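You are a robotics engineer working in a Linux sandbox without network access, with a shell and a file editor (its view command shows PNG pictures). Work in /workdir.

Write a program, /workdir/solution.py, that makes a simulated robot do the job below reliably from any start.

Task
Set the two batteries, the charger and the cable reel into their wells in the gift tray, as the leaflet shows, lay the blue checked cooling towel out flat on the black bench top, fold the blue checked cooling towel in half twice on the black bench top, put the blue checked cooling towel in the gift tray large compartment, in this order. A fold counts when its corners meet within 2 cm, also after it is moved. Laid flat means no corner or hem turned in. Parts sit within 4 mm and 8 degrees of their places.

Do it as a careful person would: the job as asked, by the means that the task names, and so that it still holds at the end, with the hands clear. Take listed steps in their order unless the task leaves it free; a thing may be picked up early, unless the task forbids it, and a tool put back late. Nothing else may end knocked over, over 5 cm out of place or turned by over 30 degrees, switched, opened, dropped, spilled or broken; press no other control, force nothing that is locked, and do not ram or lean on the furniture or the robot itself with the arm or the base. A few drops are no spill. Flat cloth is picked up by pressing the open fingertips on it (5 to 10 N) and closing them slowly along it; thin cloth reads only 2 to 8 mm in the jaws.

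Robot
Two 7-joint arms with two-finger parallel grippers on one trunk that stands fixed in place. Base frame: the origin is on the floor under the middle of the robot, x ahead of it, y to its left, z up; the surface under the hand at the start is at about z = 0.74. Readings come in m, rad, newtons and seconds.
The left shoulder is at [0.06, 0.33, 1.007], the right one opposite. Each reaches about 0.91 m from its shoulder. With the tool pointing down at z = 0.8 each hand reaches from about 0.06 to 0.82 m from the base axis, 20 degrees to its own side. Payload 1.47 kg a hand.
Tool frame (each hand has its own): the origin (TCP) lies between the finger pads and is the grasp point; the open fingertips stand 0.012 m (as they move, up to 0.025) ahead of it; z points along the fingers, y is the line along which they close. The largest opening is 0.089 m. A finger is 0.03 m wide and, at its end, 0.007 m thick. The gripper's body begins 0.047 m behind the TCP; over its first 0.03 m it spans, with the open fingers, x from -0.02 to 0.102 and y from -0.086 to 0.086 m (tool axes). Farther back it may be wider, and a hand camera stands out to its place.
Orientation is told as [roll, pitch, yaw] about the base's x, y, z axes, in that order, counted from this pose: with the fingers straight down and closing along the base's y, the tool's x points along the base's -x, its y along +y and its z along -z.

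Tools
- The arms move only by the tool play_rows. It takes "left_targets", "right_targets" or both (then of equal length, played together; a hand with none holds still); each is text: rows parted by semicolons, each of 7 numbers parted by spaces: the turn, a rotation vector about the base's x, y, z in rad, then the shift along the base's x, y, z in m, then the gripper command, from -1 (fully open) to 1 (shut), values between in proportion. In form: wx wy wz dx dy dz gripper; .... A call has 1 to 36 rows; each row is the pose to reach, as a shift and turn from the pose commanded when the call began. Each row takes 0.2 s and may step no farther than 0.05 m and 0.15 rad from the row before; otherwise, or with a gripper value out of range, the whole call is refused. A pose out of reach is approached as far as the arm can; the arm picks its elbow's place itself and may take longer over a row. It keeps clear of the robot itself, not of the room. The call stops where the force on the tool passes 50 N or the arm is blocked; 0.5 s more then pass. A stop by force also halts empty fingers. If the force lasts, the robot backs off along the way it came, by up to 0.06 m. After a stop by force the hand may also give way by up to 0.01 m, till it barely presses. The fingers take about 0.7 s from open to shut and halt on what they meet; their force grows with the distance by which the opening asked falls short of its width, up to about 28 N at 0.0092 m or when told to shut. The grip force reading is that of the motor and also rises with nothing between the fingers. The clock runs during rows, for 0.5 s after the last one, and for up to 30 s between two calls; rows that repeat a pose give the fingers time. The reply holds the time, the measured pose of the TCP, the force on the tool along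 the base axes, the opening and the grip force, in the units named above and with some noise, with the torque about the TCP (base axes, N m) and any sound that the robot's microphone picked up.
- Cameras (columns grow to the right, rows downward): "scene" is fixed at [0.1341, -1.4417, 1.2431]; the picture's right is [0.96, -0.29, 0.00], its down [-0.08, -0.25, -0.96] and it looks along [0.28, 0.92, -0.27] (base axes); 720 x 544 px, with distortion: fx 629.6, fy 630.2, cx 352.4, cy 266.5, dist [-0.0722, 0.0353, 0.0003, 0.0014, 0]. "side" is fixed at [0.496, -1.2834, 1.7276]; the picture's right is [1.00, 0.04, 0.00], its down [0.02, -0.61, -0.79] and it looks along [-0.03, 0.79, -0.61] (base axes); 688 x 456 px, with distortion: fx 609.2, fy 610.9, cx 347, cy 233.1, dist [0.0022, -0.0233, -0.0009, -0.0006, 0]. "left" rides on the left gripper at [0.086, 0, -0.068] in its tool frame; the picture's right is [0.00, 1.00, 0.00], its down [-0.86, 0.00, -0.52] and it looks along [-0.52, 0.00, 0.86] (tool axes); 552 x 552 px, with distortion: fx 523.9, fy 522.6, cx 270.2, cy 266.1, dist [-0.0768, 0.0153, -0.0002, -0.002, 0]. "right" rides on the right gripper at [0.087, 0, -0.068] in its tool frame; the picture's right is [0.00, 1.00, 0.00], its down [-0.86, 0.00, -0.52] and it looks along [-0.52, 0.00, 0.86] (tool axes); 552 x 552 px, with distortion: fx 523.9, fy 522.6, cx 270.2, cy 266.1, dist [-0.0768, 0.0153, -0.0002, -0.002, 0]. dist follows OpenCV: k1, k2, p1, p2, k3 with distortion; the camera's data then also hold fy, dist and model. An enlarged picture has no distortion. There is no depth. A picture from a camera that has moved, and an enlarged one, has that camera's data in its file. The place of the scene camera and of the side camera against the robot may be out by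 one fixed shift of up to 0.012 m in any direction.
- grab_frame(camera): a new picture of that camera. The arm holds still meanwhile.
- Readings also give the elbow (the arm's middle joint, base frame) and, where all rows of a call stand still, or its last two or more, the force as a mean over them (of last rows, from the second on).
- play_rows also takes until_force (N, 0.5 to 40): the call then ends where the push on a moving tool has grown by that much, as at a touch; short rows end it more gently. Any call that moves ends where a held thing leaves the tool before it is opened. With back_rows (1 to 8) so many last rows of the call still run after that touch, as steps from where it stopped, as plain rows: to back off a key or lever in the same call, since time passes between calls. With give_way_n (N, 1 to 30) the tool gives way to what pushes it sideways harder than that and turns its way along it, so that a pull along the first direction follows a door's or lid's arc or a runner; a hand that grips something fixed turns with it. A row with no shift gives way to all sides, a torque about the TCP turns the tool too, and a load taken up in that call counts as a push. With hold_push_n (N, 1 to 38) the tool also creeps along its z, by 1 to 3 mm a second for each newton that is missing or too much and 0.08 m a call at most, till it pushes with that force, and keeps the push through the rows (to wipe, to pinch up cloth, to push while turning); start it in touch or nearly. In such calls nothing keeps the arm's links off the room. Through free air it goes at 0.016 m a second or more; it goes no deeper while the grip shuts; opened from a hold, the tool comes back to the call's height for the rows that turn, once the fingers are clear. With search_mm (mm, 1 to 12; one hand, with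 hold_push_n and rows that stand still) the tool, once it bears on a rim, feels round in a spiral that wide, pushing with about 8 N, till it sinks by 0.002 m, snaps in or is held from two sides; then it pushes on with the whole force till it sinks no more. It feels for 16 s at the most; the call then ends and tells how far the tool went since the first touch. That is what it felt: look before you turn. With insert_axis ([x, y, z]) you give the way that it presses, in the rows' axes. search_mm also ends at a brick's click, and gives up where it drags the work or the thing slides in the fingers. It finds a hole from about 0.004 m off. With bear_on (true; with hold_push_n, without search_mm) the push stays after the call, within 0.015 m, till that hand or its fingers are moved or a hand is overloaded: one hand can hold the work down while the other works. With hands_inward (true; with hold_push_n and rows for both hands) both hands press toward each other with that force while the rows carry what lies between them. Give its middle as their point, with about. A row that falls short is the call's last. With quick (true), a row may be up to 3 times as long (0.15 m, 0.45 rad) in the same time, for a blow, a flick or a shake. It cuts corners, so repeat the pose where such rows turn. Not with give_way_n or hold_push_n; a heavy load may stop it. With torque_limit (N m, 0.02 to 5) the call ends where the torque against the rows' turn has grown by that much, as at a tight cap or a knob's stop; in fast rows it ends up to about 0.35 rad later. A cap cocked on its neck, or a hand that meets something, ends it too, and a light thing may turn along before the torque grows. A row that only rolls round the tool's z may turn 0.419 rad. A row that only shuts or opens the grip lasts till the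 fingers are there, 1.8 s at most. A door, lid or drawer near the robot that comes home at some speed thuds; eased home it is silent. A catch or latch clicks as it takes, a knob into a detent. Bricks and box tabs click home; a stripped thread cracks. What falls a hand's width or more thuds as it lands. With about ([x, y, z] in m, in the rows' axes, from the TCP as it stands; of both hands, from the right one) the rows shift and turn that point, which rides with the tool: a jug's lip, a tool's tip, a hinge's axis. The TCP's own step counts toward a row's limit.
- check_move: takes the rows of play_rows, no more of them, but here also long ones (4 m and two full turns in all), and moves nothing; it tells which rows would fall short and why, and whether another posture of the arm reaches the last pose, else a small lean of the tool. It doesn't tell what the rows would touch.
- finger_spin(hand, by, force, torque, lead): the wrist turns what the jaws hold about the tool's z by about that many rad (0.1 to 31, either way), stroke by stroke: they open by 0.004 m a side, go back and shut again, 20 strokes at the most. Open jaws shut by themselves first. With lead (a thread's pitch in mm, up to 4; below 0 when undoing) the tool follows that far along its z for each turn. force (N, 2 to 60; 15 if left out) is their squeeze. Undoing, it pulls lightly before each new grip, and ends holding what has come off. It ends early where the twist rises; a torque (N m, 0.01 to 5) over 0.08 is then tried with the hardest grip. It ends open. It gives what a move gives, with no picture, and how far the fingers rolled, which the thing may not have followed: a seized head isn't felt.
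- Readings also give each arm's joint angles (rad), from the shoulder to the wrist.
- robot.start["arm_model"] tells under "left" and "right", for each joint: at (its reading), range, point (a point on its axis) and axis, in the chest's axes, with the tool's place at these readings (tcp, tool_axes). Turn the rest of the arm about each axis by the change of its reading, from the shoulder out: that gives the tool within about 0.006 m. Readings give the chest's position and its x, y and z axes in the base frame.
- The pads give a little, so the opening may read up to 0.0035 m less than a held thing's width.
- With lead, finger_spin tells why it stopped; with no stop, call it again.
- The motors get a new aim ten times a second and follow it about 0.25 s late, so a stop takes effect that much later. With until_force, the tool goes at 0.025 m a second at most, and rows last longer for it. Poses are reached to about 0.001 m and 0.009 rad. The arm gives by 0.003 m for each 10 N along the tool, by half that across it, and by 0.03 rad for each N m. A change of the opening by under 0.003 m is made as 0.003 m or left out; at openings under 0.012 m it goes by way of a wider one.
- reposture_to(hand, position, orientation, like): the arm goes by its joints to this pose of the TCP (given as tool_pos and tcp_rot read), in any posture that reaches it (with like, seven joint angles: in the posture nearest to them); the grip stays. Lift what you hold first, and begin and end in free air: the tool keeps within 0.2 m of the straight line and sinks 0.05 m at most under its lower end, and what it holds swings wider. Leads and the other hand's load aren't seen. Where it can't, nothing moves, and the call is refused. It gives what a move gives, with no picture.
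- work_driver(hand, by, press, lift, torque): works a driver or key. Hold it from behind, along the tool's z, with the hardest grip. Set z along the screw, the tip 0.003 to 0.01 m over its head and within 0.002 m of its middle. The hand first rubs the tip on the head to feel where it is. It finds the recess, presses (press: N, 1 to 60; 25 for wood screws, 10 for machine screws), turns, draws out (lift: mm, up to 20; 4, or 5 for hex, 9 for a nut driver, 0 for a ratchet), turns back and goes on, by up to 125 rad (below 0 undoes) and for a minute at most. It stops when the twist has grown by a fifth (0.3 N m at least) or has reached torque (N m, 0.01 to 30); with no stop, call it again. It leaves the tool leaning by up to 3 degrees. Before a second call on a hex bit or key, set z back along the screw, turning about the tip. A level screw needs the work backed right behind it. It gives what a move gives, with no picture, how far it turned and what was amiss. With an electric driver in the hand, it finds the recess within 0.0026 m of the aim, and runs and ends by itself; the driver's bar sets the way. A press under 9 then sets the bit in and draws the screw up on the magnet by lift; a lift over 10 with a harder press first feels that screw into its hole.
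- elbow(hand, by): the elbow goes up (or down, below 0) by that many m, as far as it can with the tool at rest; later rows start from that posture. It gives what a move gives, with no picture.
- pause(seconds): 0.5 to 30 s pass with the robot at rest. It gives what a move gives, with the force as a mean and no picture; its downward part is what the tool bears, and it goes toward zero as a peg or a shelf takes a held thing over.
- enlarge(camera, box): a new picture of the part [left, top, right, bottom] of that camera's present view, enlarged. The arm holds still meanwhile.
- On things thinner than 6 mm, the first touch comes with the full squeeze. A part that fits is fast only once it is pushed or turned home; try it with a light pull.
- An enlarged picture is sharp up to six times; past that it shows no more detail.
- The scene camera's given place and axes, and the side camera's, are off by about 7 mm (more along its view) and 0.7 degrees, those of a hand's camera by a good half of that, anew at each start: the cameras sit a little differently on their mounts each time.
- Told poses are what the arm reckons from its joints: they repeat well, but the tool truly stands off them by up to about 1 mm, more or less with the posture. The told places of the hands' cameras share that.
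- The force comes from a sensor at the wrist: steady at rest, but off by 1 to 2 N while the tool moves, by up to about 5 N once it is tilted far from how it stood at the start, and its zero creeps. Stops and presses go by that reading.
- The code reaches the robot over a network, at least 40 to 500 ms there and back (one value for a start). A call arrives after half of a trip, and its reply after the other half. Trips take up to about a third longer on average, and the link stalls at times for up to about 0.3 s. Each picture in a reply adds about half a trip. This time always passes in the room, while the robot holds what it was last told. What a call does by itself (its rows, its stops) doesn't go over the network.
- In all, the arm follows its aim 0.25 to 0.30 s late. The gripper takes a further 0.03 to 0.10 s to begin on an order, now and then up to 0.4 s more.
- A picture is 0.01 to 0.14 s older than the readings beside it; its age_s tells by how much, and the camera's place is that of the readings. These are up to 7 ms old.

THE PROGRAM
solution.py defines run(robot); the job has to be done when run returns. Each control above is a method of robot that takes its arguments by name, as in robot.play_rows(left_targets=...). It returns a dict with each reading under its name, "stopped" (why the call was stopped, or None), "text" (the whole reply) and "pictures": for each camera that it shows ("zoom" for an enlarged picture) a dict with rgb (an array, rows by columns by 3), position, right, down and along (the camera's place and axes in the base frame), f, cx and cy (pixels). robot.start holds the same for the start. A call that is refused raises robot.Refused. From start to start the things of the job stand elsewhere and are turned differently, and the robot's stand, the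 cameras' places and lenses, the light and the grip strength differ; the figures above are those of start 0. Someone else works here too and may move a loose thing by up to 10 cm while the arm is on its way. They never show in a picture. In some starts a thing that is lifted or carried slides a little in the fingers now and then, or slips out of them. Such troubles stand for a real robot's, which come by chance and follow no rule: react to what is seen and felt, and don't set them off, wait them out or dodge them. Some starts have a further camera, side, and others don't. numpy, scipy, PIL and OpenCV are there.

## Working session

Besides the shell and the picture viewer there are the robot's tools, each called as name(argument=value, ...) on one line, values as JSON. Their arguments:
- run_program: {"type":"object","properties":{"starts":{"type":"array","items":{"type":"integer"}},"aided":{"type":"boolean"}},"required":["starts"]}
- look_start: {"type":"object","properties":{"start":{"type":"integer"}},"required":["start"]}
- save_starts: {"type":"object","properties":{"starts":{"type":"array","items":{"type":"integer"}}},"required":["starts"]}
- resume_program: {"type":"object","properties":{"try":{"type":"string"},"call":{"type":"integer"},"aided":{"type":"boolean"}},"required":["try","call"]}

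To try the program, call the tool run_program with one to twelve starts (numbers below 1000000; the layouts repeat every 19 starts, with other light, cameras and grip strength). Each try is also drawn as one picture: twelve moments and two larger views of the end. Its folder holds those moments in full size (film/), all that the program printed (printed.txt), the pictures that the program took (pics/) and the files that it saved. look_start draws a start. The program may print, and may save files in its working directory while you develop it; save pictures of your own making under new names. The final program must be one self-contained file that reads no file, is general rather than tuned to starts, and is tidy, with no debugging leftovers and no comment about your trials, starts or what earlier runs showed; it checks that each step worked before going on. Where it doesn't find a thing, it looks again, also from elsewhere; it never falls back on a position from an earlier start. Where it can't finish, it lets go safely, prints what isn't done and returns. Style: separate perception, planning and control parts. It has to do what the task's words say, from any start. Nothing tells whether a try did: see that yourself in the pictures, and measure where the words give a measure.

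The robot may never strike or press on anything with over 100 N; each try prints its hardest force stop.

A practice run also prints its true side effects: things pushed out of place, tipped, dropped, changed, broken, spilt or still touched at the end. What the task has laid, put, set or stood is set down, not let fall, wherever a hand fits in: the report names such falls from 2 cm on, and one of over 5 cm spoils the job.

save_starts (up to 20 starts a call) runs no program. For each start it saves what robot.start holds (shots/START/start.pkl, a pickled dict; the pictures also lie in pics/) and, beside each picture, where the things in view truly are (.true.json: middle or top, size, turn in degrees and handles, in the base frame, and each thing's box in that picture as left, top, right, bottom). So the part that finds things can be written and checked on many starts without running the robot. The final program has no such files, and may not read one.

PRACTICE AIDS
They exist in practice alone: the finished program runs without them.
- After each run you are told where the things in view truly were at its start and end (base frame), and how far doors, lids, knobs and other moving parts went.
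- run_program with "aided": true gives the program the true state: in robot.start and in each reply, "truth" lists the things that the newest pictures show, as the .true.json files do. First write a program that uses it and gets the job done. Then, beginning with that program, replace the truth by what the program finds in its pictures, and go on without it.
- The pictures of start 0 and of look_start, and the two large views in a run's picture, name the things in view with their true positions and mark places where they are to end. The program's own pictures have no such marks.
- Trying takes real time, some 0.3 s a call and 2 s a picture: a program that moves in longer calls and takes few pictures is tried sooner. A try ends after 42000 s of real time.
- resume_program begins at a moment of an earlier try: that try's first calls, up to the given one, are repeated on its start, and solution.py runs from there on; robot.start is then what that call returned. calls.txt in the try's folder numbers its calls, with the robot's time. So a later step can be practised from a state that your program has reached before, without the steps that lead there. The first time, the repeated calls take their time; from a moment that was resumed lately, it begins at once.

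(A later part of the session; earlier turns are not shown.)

```bash
cd /workdir/dev; cat b_cloth.py c_plan.py c_cloth.py
```

```text
# ---------------------------------------------------------------- perception: the towel

TOWEL_LONG, TOWEL_SHORT = 0.395, 0.295
CHECK = 0.03
CLOTH_Z = BENCH_Z + 0.001


def find_bench_edge(view):
    """How far ahead the bench begins, as told by the brown strip along its edge. None if that is not seen."""
    ahead = np.arange(0.12, 0.6, 0.002)
    x, y = np.meshgrid(ahead, view.on_level(view.middle, BENCH_Z)[0, 1] + np.linspace(-0.1, 0.1, 51), indexing="ij")
    points = np.dstack([x, y, np.full(x.shape, BENCH_Z)])
    red, _, blue = np.moveaxis(view.sample(points), -1, 0)
    brown = ndimage.uniform_filter1d(np.median((red - blue) / (red + blue + 10), axis=1), 3)
    ridge = (brown - np.maximum(np.roll(brown, 6), np.roll(brown, -6))) * (view.shows(points, 15).mean(axis=1) > 0.7)
    return ahead[ridge.argmax()] if ridge.max() > 0.05 else None


@dataclass(eq=False)
class Corner:
    """A corner of the towel's outline. `blunt` is how much of its tip is missing (m)."""
    p: np.ndarray
    inward: np.ndarray
    blunt: float = 0.0
    score: float = 0.0

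    def gap_to(self, other):
        return np.linalg.norm(self.p - other.p)


@dataclass
class Shape:
    """The four-sided figure that an outline follows, counter-clockwise from its near right corner.

    `ragged` is how far the outline strays from its sides, away from the corners."""
    corners: list
    ragged: float

    @property
    def points(self):
        return np.array([corner.p for corner in self.corners])

    @property
    def sides(self):
        return np.linalg.norm(np.roll(self.points, -1, axis=0) - self.points, axis=1)

    def middle_of(self, end):
        """The middle of its left or right end, facing inward."""
        a, b = self.points[2:] if end == "left" else self.points[:2]
        return Corner((a + b) / 2, left_of(unit(b - a)))

    def misfit(self, depth, width):
        """How far its sides are from those of a rectangle that is this deep and this wide."""
        return np.abs(self.sides - [depth, width, depth, width]).max()


def fit_line(points):
    """A point on the best line through some points, its direction from first to last, and the scatter."""
    middle = points.mean(axis=0)
    _, spread, axes = np.linalg.svd(points - middle, full_matrices=False)
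    return middle, axes[0] * np.sign(axes[0] @ (points[-1] - points[0])), spread[1] / math.sqrt(len(points))


def crossing(a, along_a, b, along_b):
    return a + along_a * ((b - a) @ left_of(along_b)) / (along_a @ left_of(along_b))


class Sheet:
    """The towel as one picture shows it, mapped onto a level plane. `allowed` tells where it may lie."""
    SPACING = 0.002

    def __init__(self, view, allowed, z=CLOTH_Z):
        self.view, self.z = view, z
        middle = view.on_level(view.middle, z)[0]
        self.cell = max(np.linalg.norm(at_height(middle, z) - view.centre) / 480, 0.0005)
        self.origin = middle - 340 * self.cell
        grid = self.origin + self.cell * np.stack(np.meshgrid(np.arange(680), np.arange(680)), axis=-1)
        grid = np.dstack([grid, np.full(grid.shape[:2], z)])
        self.rgb = cv2.GaussianBlur(view.sample(grid), (0, 0), 0.8)
        self.known = view.shows(grid) & allowed(grid)
        self.blueness = (self.rgb[..., 2] - self.rgb[..., 0]) / (self.rgb[..., 2] + self.rgb[..., 0] + 20)
        self.mask = self._segment()
        self.area = self.mask.sum() * self.cell ** 2
        self.outline, self.sure = self._trace()

    def _segment(self):
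        blue = self.known & (self.blueness > 0.17) & (self.rgb[..., 2] > 50)
        if blue.sum() < 100:
            return np.zeros_like(blue)
        light = self.rgb[..., 2]
        size = round(0.07 / self.cell) | 1
        near = cv2.dilate(blue.astype(np.uint8), np.ones((size, size))) > 0
        ground = np.median(light[self.known & ~near]) if (self.known & ~near).any() else 40.0
        level = ground + 0.4 * (np.median(light[blue]) - ground)
        mask = self.known & near & ((light > level) | (self.blueness > 0.12) & (light > (level + ground) / 2))
        labels, count = ndimage.label(cv2.morphologyEx(mask.astype(np.uint8), cv2.MORPH_OPEN, np.ones((3, 3))))
        if not count:
            return np.zeros_like(blue)
        return ndimage.binary_fill_holes(labels == 1 + np.argmax(ndimage.sum(blue, labels, range(1, count + 1))))

    def _trace(self):
        """The outline, counter-clockwise at even spacing, and where it is not just the end of the view."""
        contours, _ = cv2.findContours(self.mask.astype(np.uint8), cv2.RETR_EXTERNAL, cv2.CHAIN_APPROX_NONE)
        if self.area < 4e-4:
            return np.zeros((0, 2)), np.zeros(0, bool)
        cells = max(contours, key=len).reshape(-1, 2)[::-1]
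        points = self.origin + self.cell * ndimage.gaussian_filter1d(cells.astype(float), 1.0, axis=0, mode="wrap")
        run = np.concatenate([[0], np.cumsum(np.linalg.norm(np.diff(points, axis=0), axis=1))])
        at = np.arange(0, run[-1], self.SPACING)
        outline = np.column_stack([np.interp(at, run, points[:, k]) for k in (0, 1)])
        return outline, self.value(cv2.erode(self.known.astype(np.uint8), np.ones((7, 7))), outline) > 0

    def value(self, image, points):
        cells = np.clip(np.round((np.asarray(points) - self.origin) / self.cell).astype(int), 0, len(image) - 1)
        return image[cells[..., 1], cells[..., 0]]

    def check_waves(self, p, first, second, size=CHECK):
        """The check's waves along two directions in a square patch: size near 1 where it lies flat and square."""
        steps = np.arange(0.002, 0.002 + size, 0.001) + 0.0005
        patch = self.value(self.blueness, p + steps[:, None, None] * first + steps[:, None] * second)
        patch = (patch - patch.mean()) / (patch.std() + 1e-3)
        wave = np.exp(-2j * math.pi * steps / CHECK)
        return 2.3 * np.array([(patch.mean(axis=1) * wave).mean(), (patch.mean(axis=0) * wave).mean()]) * math.sqrt(2)

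    def corner_at(self, index, skip, span):
        """The corner formed by the outline's stretches before and after a point, if they are square."""
        lines = []
        for way in (1, -1):
            at = (index + way * np.arange(round(skip / self.SPACING), round(span / self.SPACING) + 1)) % len(self.outline)
            if not self.sure[at].all():
                return None
            lines.append(fit_line(self.outline[at]))
        (a, first, rough_a), (b, second, rough_b) = lines
        skew = wrap(angle_of(second) - angle_of(first) - math.pi / 2)
        if abs(skew) > 0.4 or max(rough_a, rough_b) > 0.0015:
            return None
        p, inward = crossing(a, first, b, second), unit(first + second)
        score = np.abs(self.check_waves(p, first, second)).min() - 1.2 * abs(skew) - 250 * max(rough_a, rough_b)
        return Corner(p, inward, self.bluntness(p, inward), score)

    def bluntness(self, p, inward):
        offsets = self.outline - p
        return max(0.0, np.min(offsets[np.linalg.norm(offsets, axis=1) < 0.06] @ inward, initial=0.06))

    def corners(self):
        """The outline's square corners at which the check runs with both edges, best first."""
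        count, found = len(self.outline), []
        if count < 60:
            return []
        before, after = self.outline - np.roll(self.outline, 15, axis=0), np.roll(self.outline, -15, axis=0) - self.outline
        turn = np.arctan2(before[:, 0] * after[:, 1] - before[:, 1] * after[:, 0], np.sum(before * after, axis=1))
        for index in np.flatnonzero(turn > 0.7)[::2]:
            for skip, span, handicap in ((0.005, 0.03, 0.1), (0.006, 0.05, 0.0), (0.02, 0.06, 0.1)):
                corner = self.corner_at(index, skip, span)
                if corner and corner.blunt < 0.03:
                    found.append(replace(corner, score=corner.score - handicap))
        found.sort(key=lambda corner: -corner.score)
        best = []
        for corner in found:
            if corner.score > -0.2 and all(np.linalg.norm(corner.p - other.p) > 0.025 for other in best):
                best.append(corner)
        return best

    def tip_at(self, p):
        """The outline's point `p` as a corner that faces the cloth around it."""
        cloth = self.origin + self.cell * np.argwhere(self.mask)[::7, ::-1]
        return Corner(p, unit((cloth[np.linalg.norm(cloth - p, axis=1) < 0.05] - p).sum(axis=0)))

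    def tip_farthest_from(self, p):
        tip = self.tip_at(self.outline[np.argmax(np.linalg.norm(self.outline - p, axis=1))])
        return next((corner for corner in self.corners if corner.score > 0.6 and corner.gap_to(tip) < 0.02), tip)

    def shape(self):
        """The four-sided figure that fits the outline, or None where that is nothing like a rectangle."""
        if len(self.outline) < 60:
            return None
        box = cv2.minAreaRect(np.float32(self.outline * 1000))
        if self.area < 0.75e-6 * box[1][0] * box[1][1]:
            return None
        points = cv2.boxPoints(box).astype(float) / 1000
        points = points[np.argsort([angle_of(p - points.mean(axis=0)) for p in points])]
        for band in (0.04, 0.012, 0.006):
            lines, ragged = [], 0.0
            for a, b in zip(points, np.roll(points, -1, axis=0)):
                along, off = ((self.outline - a) @ np.column_stack([unit(b - a), left_of(unit(b - a))])).T
                beside = (along > 0.022) & (along < np.linalg.norm(b - a) - 0.022) & (off < 0.06)
                near = np.flatnonzero(beside & (np.abs(off) < band))
                if len(near) < 12:
                    return None
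                lines.append(fit_line(self.outline[near[np.argsort(along[near])]])[:2])
                ragged = max(ragged, np.abs(off[beside]).max())
            points = np.array([crossing(*lines[k - 1], *lines[k]) for k in range(4)])
        inwards = [unit(lines[k][1] - lines[k - 1][1]) for k in range(4)]
        return Shape([Corner(p, inward, self.bluntness(p, inward)) for p, inward in zip(points, inwards)], ragged)


# ---------------------------------------------------------------- planning: the hands and the parts

CAMERA_AT = np.array([0.0865, 0.0, -0.068])
CAMERA_ALONG = np.array([-0.5177, 0.0, 0.8556])
CAMERA_TILT = 0.544
CARRY_LIFT = 0.042
GRIP_HEIGHT = 0.0065  # of the fingertips over a part's underside: they do not fit between a well's brackets


def fingertip_lead(opening):
    """How far the fingertips stand ahead of the TCP; they swing forward as they close."""
    return math.sqrt(0.055 ** 2 - (opening / 2 - 0.0085) ** 2) - 0.03


def middle_yaw(hand, xy):
    """The yaw in the middle of the wrist's range, with the camera facing away from the shoulder."""
    return angle_of(xy[:2] - SHOULDER[hand]) + SIDE[hand] * math.pi


def is_comfortable(hand, pose, tray=None):
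    """Whether the arm takes this pose well inside its limits and clear of the leaflet."""
    offset = wrist_offset(hand, pose)
    outline = pose.p + np.array([[0.115, 0, -0.05], [0, 0.07, -0.05], [0, -0.07, -0.05], [0, 0, 0.02]]) @ pose.axes.T
    return (arm_stretch(hand, pose) < MOST_STRETCH and np.linalg.norm(offset) > 0.18 + 0.08 * np.linalg.norm(pose.lean)
            and abs(pose.yaw - angle_of(offset) - SIDE[hand] * math.pi) < 2.75
            and not (tray and tray.in_leaflet_zone(outline).any()))


def viewpoint(hand, target, distance, yaw, tray=None, tilt=CAMERA_TILT):
    """A comfortable pose from which the hand's camera looks at the target.

    The hand's tilt is kept near the given one, by default that for a view straight down."""
    for change in (0, -1, 1, -2, 2, -3, 3, -4, 4, -5, 5, -6):
        pose = Pose(np.zeros(3), yaw, heading(yaw) * (tilt + 0.11 * change))
        pose.p = target - pose.axes @ (CAMERA_AT + distance * CAMERA_ALONG)
        if pose.p[2] > 0.83 and is_comfortable(hand, pose, tray):
            return pose
    return None


def calibration_poses(hand, target, tray):
    """Views of one spot from near and far and from several sides."""
    poses = []
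    for quarters, distance, aside in ((0, 0.36, 0.1), (0, 0.36, -0.1), (0, 0.19, 0.0), (1, 0.19, 0.0),
                                      (1, 0.36, -0.1), (-1, 0.36, 0.1), (-1, 0.19, 0.0)):
        yaw = middle_yaw(hand, target) + quarters * math.pi / 2
        spot = target + at_height(left_of(heading(yaw)) * aside, 0.0)
        poses.append(viewpoint(hand, spot, distance, yaw, tray, tilt=0.1 if quarters else CAMERA_TILT))
    return [pose for pose in poses if pose and np.linalg.norm(pose.lean) < 0.7]


def parking_pose(hand):
    return Pose([0.38, SIDE[hand] * 0.45, 1.05], SIDE[hand] * math.pi)


def grasp_pose(hand, part, tray, others):
    """Where the TCP goes to take a part across its width."""
    kind = part.kind
    p = part.p + UP * (GRIP_HEIGHT - kind.height / 2 + fingertip_lead(kind.width))
    yaw, slack = part.yaw, 0.008 if tray.covers(p, 0.02) else 0.014
    if tray.covers(p) and tray.local(p)[1] < DIVIDER_Y:
        p[2] = max(p[2], WELL_RIM + 0.001 + fingertip_lead(kind.width))
    if kind is REEL:  # the jaws close past whatever stands nearest
        if tray.covers(p):
            yaw = tray.yaw + math.pi / 2
        else:
            wall = tray.points(at_height(np.clip(tray.local(p), -TRAY_HALF, TRAY_HALF), 0.0))[:2] - p[:2]
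            near = [unit((o.p - p)[:2]) * (o.gap_to(part) - o.kind.length / 2) for o in others if o.gap_to(part) > 0.03]
            yaw = angle_of(min([wall, *near], key=np.linalg.norm))
    yaw = wrap(yaw, middle_yaw(hand, p), math.pi)
    poses = [Pose(p, yaw + turn, opening=kind.width + slack) for turn in (0.0, math.pi, -math.pi)]
    return next((pose for pose in poses if is_comfortable(hand, pose, tray)), poses[0])


def carried(part, before, after):
    """Where a part goes with an upright hand that moves from one pose to another."""
    turn = after.yaw - before.yaw
    return replace(part, p=after.p + Rotation.from_rotvec(turn * UP).apply(part.p - before.p), yaw=part.yaw + turn)


def pose_to_set(hand, pose, part, seat):
    """The upright pose that brings a part, now held at `pose`, to its seat."""
    yaw = wrap(pose.yaw + seat.yaw - part.yaw, middle_yaw(hand, seat.p))
    if part.kind is REEL:
        yaw = wrap(seat.yaw, pose.yaw, math.pi)
    goal = Pose(pose.p, yaw, opening=pose.opening)
    return goal.shifted(seat.p - carried(part, pose, goal).p)


# ---------------------------------------------------------------- planning: the towel

HANGING = math.hypot(TOWEL_LONG, TOWEL_SHORT)


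@dataclass
class WorkArea:
    """The free part of the bench, left of the tray, where the towel is laid out with its long edges across."""
    edge: float
    tray: Tray

    @property
    def right(self):
        return self.tray.centre[1] + TRAY_HALF[1]

    @property
    def far(self):
        return self.edge + 0.03 + TOWEL_SHORT

    @property
    def middle(self):
        """As far from the tray and the leaflet as the right arm's reach allows."""
        x, y = SHOULDER["right"]
        in_reach = y + math.sqrt(max(0.68 ** 2 - (self.far - x) ** 2, 0.0)) + TOWEL_LONG / 2
        return max(np.clip(in_reach, self.right + 0.24, self.right + 0.33), 0.03)

    @property
    def centre(self):
        return np.array([self.far - TOWEL_SHORT / 2, self.middle])

    def shows_bench(self, view, points):
        """Which points on the bench are hidden by neither the tray nor the leaflet."""
        free = points[..., 0] > self.edge + 0.002
        for height in (0.0, 0.03, 0.1, 0.2):
            above = points + (view.centre - points) * height / (view.centre[2] - BENCH_Z)
            free &= ~self.tray.covers(above, 0.004) if height < 0.05 else True
            free &= ~self.tray.in_leaflet_zone(above)
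        return free


def tip_pose(hand, xy, height, yaw, lean=(0.0, 0.0), opening=0.0):
    """The pose that has the fingertips at this height over a spot on the bench."""
    tips, lead = at_height(xy, BENCH_Z + height), fingertip_lead(opening)
    pose = within_reach(hand, Pose(tips + lead * UP, yaw, lean, opening))
    return pose.but(p=tips - lead * pose.axes[:, 2])


def tips_of(pose):
    """Where the fingertips are, with their height counted from the bench."""
    return pose.p + fingertip_lead(pose.opening) * pose.axes[:, 2] - BENCH_Z * UP


def jaw_yaw(hand, spot, turn=0.0):
    """The yaw that sets the jaws across the cloth's edge and leaves the wrist most play for a turn."""
    return wrap(angle_of(spot.inward) + math.pi / 2, middle_yaw(hand, spot.p) - turn / 2, math.pi)


def leading_yaw(hand, spot):
    """The yaw that has the inner finger on the side from which the wrist can make every turn of a lay."""
    middle = middle_yaw(hand, spot.p)
    return np.clip(wrap(angle_of(spot.inward) - math.pi / 2, middle), middle - 2.8, middle + 2.8)


@dataclass
class Grip:
    """A way to pinch cloth: the inner finger holds it down while the outer one sweeps its edge up into a loop.

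    `depth` is how far inside the edge the inner finger stands, `thick` how thick the cloth lies there."""
    opening: float
    depth: float
    push: float
    thick: float

    def pose(self, hand, spot, yaw, opening, height):
        lean = -spot.inward * self.thick / (max(opening, 0.018) + 0.007)
        return tip_pose(hand, spot.p + spot.inward * (self.depth - opening / 2), height, yaw, lean, opening)

    def start(self, hand, spot, yaw):
        return self.pose(hand, spot, yaw, self.opening, 0.005 + self.thick)

    def levelled(self, lever):
        """The grip tipped toward the finger that bears less, given how far inward of their middle the load acts."""
        return replace(self, thick=self.thick + (0.0006 + 0.1 * self.thick) * np.clip((lever - 0.007) / 0.02, -1, 1))

    def closing(self, hand, spot, yaw, height):
        return [self.pose(hand, spot, yaw, opening, height + 0.0005 * (opening - self.opening) / self.opening)
                for opening in np.linspace(self.opening, 0.01 + self.thick, 7)[1:]]


CORNER_GRIP = Grip(0.05, 0.032, 7, 0.0008)
TWO_LAYER_GRIP = Grip(0.052, 0.036, 9, 0.0018)
FOUR_LAYER_GRIP = Grip(0.056, 0.038, 9, 0.003)


def bearing_point(load, pose):
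    """Where, counted from between the fingertips, a load on them (force, torque about the TCP) acts."""
    moment = load[3:] - np.cross(fingertip_lead(pose.opening) * pose.axes[:, 2], load[:3])
    return left_of(moment[:2]) / max(load[2], 2.0)


def can_pinch(hand, corner, tray):
    pose = CORNER_GRIP.start(hand, corner, jaw_yaw(hand, corner))
    return np.linalg.norm(pose.lean) < 0.07 and not tray.covers(pose.p, 0.045)


def side_by_side(xy, height, span, yaws):
    return {hand: tip_pose(hand, (xy[0], xy[1] + SIDE[hand] * span / 2), height, yaws[hand]) for hand in HANDS}


def as_paths(stations):
    return {hand: [poses[hand] for poses in stations] for hand in stations[0]}


def laying_line(start, end, length):
    """Places and heights along which a hanging cloth is laid down, dragging its lower end a little."""
    way = unit(end - start)
    return [(start, length + 0.03), (end - way * length, length - 0.01), (end - way * 0.03, 0.04), (end, 0.006)]


def fold_arc(hand, start, goal, turn, lean, rise, end_height):
    """The poses that take a held edge over to its goal, too low to lift the crease."""
    stations = ((0.06, 0.3 * rise, 0.0), (0.25, 0.8 * rise, 0.3), (0.5, rise, 0.6), (0.75, 0.8 * rise, 0.9),
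                (0.92, 0.35 * rise, 1.0), (1.0, end_height, 1.0))
    origin = tips_of(start)[:2]
    return [tip_pose(hand, origin + (goal - origin) * share, height, start.yaw + turn * min(1.0, share / 0.9), lean * tip)
            for share, height, tip in stations]


def near_corners(sheet, area):
    """The two corners at the ends of the near long edge, by hand, if they are to be seen."""
    corners = [corner for corner in sheet.corners if corner.score > 0.6]
    if sheet.shape and sheet.area > 0.8 * TOWEL_LONG * TOWEL_SHORT:
        corners += [corner for corner in sheet.shape.corners if corner.blunt < 0.02]
    for left, right in itertools.permutations(corners, 2):
        across = angle_of(left.p - right.p)
        if (abs(left.gap_to(right) - TOWEL_LONG + 0.02) < 0.04 and math.sin(across) > 0.3
                and left.inward @ heading(across - 2.36) > 0.9 and right.inward @ heading(across - 0.79) > 0.9
                and can_pinch("left", left, area.tray) and can_pinch("right", right, area.tray)):
            return {"left": left, "right": right}
    return None


def lies_on_top(sheet, corner):
    """Whether, of a towel folded along a diagonal, the half with its near right corner is the upper one."""
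    along = heading(angle_of(corner.inward) + math.pi / 4)
    other = heading(angle_of(along) - 0.29)
    overlap = corner.p + 0.15 * along - 0.08 * left_of(along)
    strengths = [np.abs(sheet.check_waves(overlap - 0.045 * (way - left_of(way)), way, -left_of(way), 0.09)).sum()
                 for way in (along, other)]
    note("on top", strengths)
    return strengths[0] > strengths[1]
```

```bash
cd /workdir/dev; cat d_ctl.py e_parts.py
```

```text
# ---------------------------------------------------------------- control
class Arms:
    """Moves the hands through poses and keeps the newest readings."""

    def __init__(self, robot):
        self.robot = robot
        self.reading = robot.start
        self.pose = {}
        for hand in HANDS:
            self.pose[hand] = Pose(np.zeros(3), 0.0, opening=robot.start[hand + "_opening"])
        self._take(robot.start)

    def _take(self, reply):
        self.reading = reply
        for hand, old in self.pose.items():
            axes = Rotation.from_euler("xyz", reply[hand + "_tcp_rot"]).as_matrix() @ TOOL_DOWN
            self.pose[hand] = Pose.from_axes(reply[hand + "_tool_pos"], axes, old.yaw, old.opening)

    def opening(self, hand):
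        return self.reading[hand + "_opening"]

    def force(self, hand):
        return np.array(self.reading.get(hand + "_mean force", self.reading[hand + "_force"]))

    def load(self, hand):
        return np.concatenate([self.force(hand), self.reading[hand + "_wrist_torque"]])

    def _rows(self, hand, poses):
        start = self.pose[hand]
        rows = []
        for pose in poses:
            turn = Rotation.from_matrix(pose.axes @ start.axes.T).as_rotvec()
            grip = np.clip(1 - 2 * pose.opening / FULL_OPENING, -1, 1)
            rows.append(" ".join("%.5f" % v for v in (*turn, *(pose.p - start.p), grip)))
        return "; ".join(rows)

    def _sample(self, paths, step, turn, jaw):
        """Cuts the hands' waypoint lists into rows of equal number."""
        rows = {hand: [] for hand in paths}
        last = {hand: self.pose[hand] for hand in paths}
        for goals in zip(*paths.values()):
            goals = dict(zip(paths, goals))
            count = max(max(np.linalg.norm(goals[h].p - last[h].p) / step,
                            last[h].turn_to(goals[h]) / turn,
                            abs(goals[h].opening - last[h].opening) / jaw) for h in paths)
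            count = max(1, math.ceil(count - 1e-6))
            for hand in paths:
                rows[hand] += [last[hand].toward(goals[hand], (k + 1) / count) for k in range(count)]
            last = goals
        return rows

    def move(self, paths, step=0.04, turn=0.14, jaw=0.03, settle=0, **options):
        """Takes each hand through its waypoints. Returns why it stopped early, or None."""
        paths = {h: [p] if isinstance(p, Pose) else list(p) for h, p in paths.items()}
        for hand in paths:
            paths[hand] += paths[hand][-1:] * settle
        for _ in range(8):
            rows = self._sample(paths, step, turn, jaw)
            count = min(36, *map(len, rows.values()))
            while count > 1 and any(self.pose[h].turn_to(p) > 3.0 for h in rows for p in rows[h][:count]):
                count -= 1
            reply = self.robot.play_rows(
                **{h + "_targets": self._rows(h, rows[h][:count]) for h in rows}, **options)
            for hand in rows:
                old, new = self.pose[hand], rows[hand][count - 1]
                self.pose[hand] = old.but(yaw=(old.yaw + new.yaw) / 2, opening=new.opening)
            self._take(reply)
            paths = {hand: rows[hand][count:] for hand in rows}
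            if reply["stopped"] or not any(paths.values()):
                break
        return reply["stopped"]

    def pause(self, seconds):
        self._take(self.robot.pause(seconds=seconds))

    def swing(self, hand, pose):
        """Takes a hand to a pose by its joints, ending with the elbow up and the wrist untwisted."""
        azimuth = angle_of(wrist_offset(hand, pose))
        side = -1 if hand == "left" else 1
        like = [side * azimuth, -0.1, 0.0, 1.9, 0.0, 1.2, side * (azimuth - pose.yaw) - math.pi]
        turn = Rotation.from_matrix(pose.axes @ TOOL_DOWN).as_euler("xyz")
        reply = self.robot.reposture_to(hand=hand, position=pose.p.tolist(), orientation=turn.tolist(), like=like)
        self.pose[hand] = self.pose[hand].but(yaw=pose.yaw)
        self._take(reply)

    def is_twisted(self, hand):
        joints = self.reading[hand + "_joint angles"]
        return abs(joints[2]) > 0.9 or abs(joints[4]) > 0.7 or joints[5] < 0

    def straighten(self, hand):
        """Brings a drifted arm back to its plain posture, with the hand where it is."""
        if self.is_twisted(hand):
            with contextlib.suppress(self.robot.Refused):
                self.swing(hand, self.pose[hand])

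    def approach(self, goals):
        """Takes empty hands to their goals; long ways are made by the joints, so that the arms arrive untwisted."""
        for hand, goal in goals.items():
            now = self.pose[hand]
            if self.is_twisted(hand) or np.linalg.norm((goal.p - now.p)[:2]) > 0.15 or now.turn_to(goal) > 1.7:
                self.move({hand: within_reach(hand, now.at_z(max(now.p[2], 0.9)))})
                with contextlib.suppress(self.robot.Refused):
                    self.swing(hand, within_reach(hand, goal.at_z(max(goal.p[2], 0.92))))
        return self.travel(goals, clear=0.83)

    def is_at(self, hand, pose):
        return np.linalg.norm(self.pose[hand].p - pose.p) < 0.008 and self.pose[hand].turn_to(pose) < 0.06

    def travel(self, goals, clear=0.0):
        """Takes hands through free air, no lower on the way than `clear`, and sees that they arrive."""
        paths = {}
        for hand, goal in goals.items():
            now = self.pose[hand]
            path = [now.at_z(max(now.p[2], clear)), goal.at_z(max(goal.p[2], clear)), goal]
            paths[hand] = [within_reach(hand, pose) for pose in path]
        for _ in range(2):
            if self.move(paths) and any(np.linalg.norm(self.force(hand)) > 15 for hand in goals):
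                self.move({hand: self.pose[hand].shifted(0.05 * UP) for hand in goals})
            if all(self.is_at(hand, path[-1]) for hand, path in paths.items()):
                return True
            paths = {hand: path[1:] or path for hand, path in paths.items()}
        for hand, path in paths.items():
            if not self.is_at(hand, path[-1]):
                self.move({hand: self.pose[hand].at_z(max(self.pose[hand].p[2], 0.9))})
                try:
                    self.swing(hand, path[-1].at_z(max(path[-1].p[2], 0.9)))
                except self.robot.Refused:
                    return False
                self.move({hand: path[-1]})
        return all(self.is_at(hand, path[-1]) for hand, path in paths.items())


class Eyes:
    """Takes pictures with the hands' cameras and keeps what is known about their mounts."""

    def __init__(self, robot):
        self.robot = robot
        self.mount = {hand: np.zeros(6) for hand in HANDS}

    def look(self, hand):
        return View(self.robot.grab_frame(camera=hand)["pictures"][hand], self.mount[hand])


# ---------------------------------------------------------------- the job: getting to know the bench

class Unfinished(Exception):
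    """A step that could not be done."""


class Bench:
    """The robot at the bench, and what it has seen there."""

    def __init__(self, robot):
        self.arms, self.eyes = Arms(robot), Eyes(robot)
        self.tray = None
        self.parts = []

    def park(self, hand):
        self.arms.travel({hand: parking_pose(hand)}, clear=0.9)
        self.arms.straighten(hand)

    def look_at(self, hand, xy, distance):
        """A picture of a spot on the bench from above, or None where the arm cannot take one."""
        target = at_height(xy, BENCH_Z)
        pose = (viewpoint(hand, target, distance, SIDE[hand] * math.pi, self.tray)
                or viewpoint(hand, target, distance, middle_yaw(hand, target), self.tray))
        if pose is None:
            return None
        if self.arms.pose[hand].opening == 0:
            pose.opening = 0.0
        self.arms.travel({hand: pose}, clear=0.86)
        return self.eyes.look(hand)

    def locate_tray(self):
        """Searches for the tray, then measures it from straight above."""
        spots = [] if self.tray is None else [self.tray.centre]
        for xy in spots + [(0.5, -0.3), (0.65, -0.3), (0.5, -0.55), (0.5, -0.05), (0.35, -0.3)]:
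            view = self.look_at("right", xy, 0.55)
            tray = view and find_tray(view)
            view = tray and self.look_at("right", tray.centre + [0.0, -0.02], 0.45)
            tray = view and find_tray(view)
            if tray:
                self.tray = tray
                return
        raise Unfinished("the gift tray was not found")

    def find_edge(self):
        """How far ahead the bench begins."""
        for xy in ((0.35, 0.0), (0.45, -0.1), (0.3, 0.1)):
            view = self.look_at("right", xy, 0.45)
            edge = view and find_bench_edge(view)
            if edge:
                return edge
        raise Unfinished("the bench's edge was not found")

    def note_parts(self, view, kinds=(BATTERY, CHARGER, REEL)):
        seen = [part for kind in kinds for part in find_parts(view, kind, self.tray)]
        self.parts = seen + [old for old in self.parts if all(old.gap_to(new) > 0.025 for new in seen)]
        return seen

    def search_parts(self, enough):
        """Looks over the bench, nearer and nearer, until `enough` holds for the parts seen."""
        near = [(-0.12, -0.08), (-0.12, 0.17), (-0.08, 0.4), (-0.1, -0.25), (0.0, 0.0), (0.12, 0.45), (-0.15, 0.62)]
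        for distance, shift in ((0.5, (0.0, 0.0)), (0.36, (-0.04, 0.1)), (0.42, (0.05, -0.06))):
            for spot in near:
                if enough(self.parts):
                    return True
                view = self.look_at("right", self.tray.points(at_height(np.add(spot, shift), 0.0)), distance)
                if view:
                    self.note_parts(view)
        return enough(self.parts)

    def calibrate(self, hand):
        """Finds how a hand's camera sits on its mount, from several views of one resting part."""
        for _ in range(3):
            plans = [(calibration_poses(hand, part.p, self.tray), part) for part in self.parts if part.kind is not CHARGER]
            poses, part = max(plans, key=lambda plan: len(plan[0]) + 0.5 * (plan[1].kind is REEL), default=([], None))
            sightings = []
            for pose in poses:
                self.arms.travel({hand: pose}, clear=0.86)
                view = self.eyes.look(hand)
                seen = [new for new in self.note_parts(view, [part.kind]) if new.gap_to(part) < 0.03]
                sightings += [(view.picture, new) for new in seen[:1]]
            if len(sightings) < max(2, len(poses) - 2):
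                self.parts = [other for other in self.parts if other is not part]
                continue
            mount, misfits = fit_mount(sightings)
            if np.median(misfits) < 1.0 and misfits.max() < 3.0:
                self.eyes.mount[hand] = mount
                return

    def get_to_know(self):
        self.park("left")
        self.locate_tray()
        self.search_parts(lambda parts: len(parts) >= len(WELLS))
        self.calibrate("right")
        self.park("right")
        self.calibrate("left")
        self.park("left")
        self.locate_tray()


# ---------------------------------------------------------------- the job: parts into their wells

class PartSetter:
    """Sets the parts into their wells with the right hand."""
    hand = "right"

    def __init__(self, bench):
        self.bench, self.arms, self.eyes = bench, bench.arms, bench.eyes
        self.filled = []

    def set_all(self):
        for well in WELLS:
            if not any(self.try_to_set(well) for _ in range(8)):
                raise Unfinished("the %s is not in its well" % well[0].name)
            self.filled.append(well)

    def try_to_set(self, well):
        part = self.hover_over(well[0])
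        held = part and self.pick_up(part)
        return bool(held) and self.insert(held, well, part) and self.is_seated(well)

    def loose(self, parts, kind):
        seats = [self.bench.tray.seat(well) for well in self.filled]
        return [part for part in parts if part.kind is kind and all(part.gap_to(seat) > 0.015 for seat in seats)]

    def hover_over(self, kind):
        """Brings the open hand just above a loose part and returns the part once it is seen at rest there."""
        bench, part = self.bench, None
        for _ in range(10):
            if part is None:
                if not bench.search_parts(lambda parts: self.loose(parts, kind)):
                    raise Unfinished("the %s was not found" % kind.name)
                part, lift = self.loose(bench.parts, kind)[0], 0.07
            grasp = grasp_pose(self.hand, part, bench.tray, bench.parts)
            self.arms.travel({self.hand: grasp.shifted(lift * UP).but(opening=FULL_OPENING)}, clear=grasp.p[2] + lift)
            view = self.eyes.look(self.hand)
            bench.parts = [other for other in bench.parts if other is not part]
            seen = min(self.loose(bench.note_parts(view, [kind]), kind), key=part.gap_to, default=None)
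            if seen and lift < 0.05 and seen.gap_to(part) < 0.002:
                return pointed_right_way(view, seen)
            lift = 0.04 if seen and seen.gap_to(part) < 0.02 else 0.07
            part = seen
        return None

    def pick_up(self, part):
        """Grips and lifts a part. Returns it as it hangs in the hand, or None."""
        arms, hand, kind = self.arms, self.hand, part.kind
        grasp = grasp_pose(hand, part, self.bench.tray, self.bench.parts)
        grasp.yaw = wrap(grasp.yaw, arms.pose[hand].yaw, math.pi)
        arms.move({hand: grasp.shifted(0.026 * UP)})
        if arms.move({hand: grasp}, step=0.004, until_force=5):
            arms.move({hand: arms.pose[hand].shifted(0.0015 * UP)})
        if arms.pose[hand].p[2] < grasp.p[2] + 0.005:
            arms.move({hand: arms.pose[hand].but(opening=max(kind.width - 0.02, 0.0))}, jaw=0.012, settle=1)
            before = arms.pose[hand]
            if self.holds(kind):
                arms.move({hand: before.shifted(CARRY_LIFT * UP)}, step=0.025)
            if self.holds(kind):
                self.bench.parts = [other for other in self.bench.parts if other.gap_to(part) > 0.02]
                return carried(replace(part, yaw=before.yaw) if kind is REEL else part, before, arms.pose[hand])
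        self.let_go(kind, 0.06)
        return None

    def holds(self, kind):
        return -0.006 < self.arms.opening(self.hand) - kind.width < 0.004

    def let_go(self, kind, rise):
        arms, hand = self.arms, self.hand
        arms.move({hand: arms.pose[hand].but(opening=max(arms.opening(hand), kind.width) + 0.005)}, jaw=0.1, settle=1)
        arms.move({hand: arms.pose[hand].shifted(rise * UP)}, step=0.02)

    def lower(self, goal):
        """Lowers the held part until something is touched. Returns how far above the goal that was."""
        arms, hand = self.arms, self.hand
        arms.move({hand: goal.at_z(min(goal.p[2] + 0.018, arms.pose[hand].p[2]))}, step=0.02)
        arms.move({hand: goal}, step=0.003, until_force=3.5)
        return arms.pose[hand].p[2] - goal.p[2]

    def insert(self, held, well, origin):
        """Carries the held part to its well and lets it in. A part that will not go in is put back."""
        arms, hand, bench, kind = self.arms, self.hand, self.bench, held.kind
        at, tray_moved = arms.pose[hand], False
        for aside in ((0, 0), (0.002, 0), (-0.002, 0), (0, 0.0018), (0, -0.0018), (0.0015, 0.0015), (-0.0015, -0.0015)):
            arms.travel({hand: pose_to_set(hand, at, held, bench.tray.seat(well)).at_z(at.p[2])}, clear=at.p[2])
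            tray = refine_tray(self.eyes.look(hand), bench.tray, 0.005)
            check_held(carried(held, at, arms.pose[hand]), tray, bench.tray, arms.opening(hand))
            tray_moved = tray.quality < 0.13
            if tray_moved or not self.holds(kind):
                break
            bench.tray = replace(bench.tray, centre=bench.tray.centre + (tray.seat(well).p - bench.tray.seat(well).p)[:2])
            goal = pose_to_set(hand, at, held, tray.seat(well)).shifted(at_height(aside, 0.0))
            short = self.lower(goal.at_z(WELL_RIM + 0.001 + fingertip_lead(kind.width)))
            note("lowered", short * 1000, arms.force(hand))
            if short < 0.002 and self.holds(kind):
                self.let_go(kind, 0.025)
                return True
            arms.move({hand: arms.pose[hand].at_z(at.p[2])}, step=0.02)
        if self.holds(kind):
            goal = pose_to_set(hand, at, held, origin)
            arms.travel({hand: goal.at_z(at.p[2])}, clear=at.p[2])
            self.lower(goal)
            bench.parts.append(origin)
        self.let_go(kind, 0.06)
        if tray_moved:
            bench.locate_tray()
        return False

    def is_seated(self, well):
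        """Feels the top of the part under the hand: one that rests on the brackets stands too high."""
        arms, hand = self.arms, self.hand
        top = TRAY_FLOOR + well[0].height + fingertip_lead(0.0)
        arms.move({hand: arms.pose[hand].but(opening=0.0)})
        error = self.lower(arms.pose[hand].at_z(top - 0.004)) - 0.004
        arms.move({hand: arms.pose[hand].at_z(0.83)})
        note("seated", error * 1000)
        return abs(error) < 0.002
```

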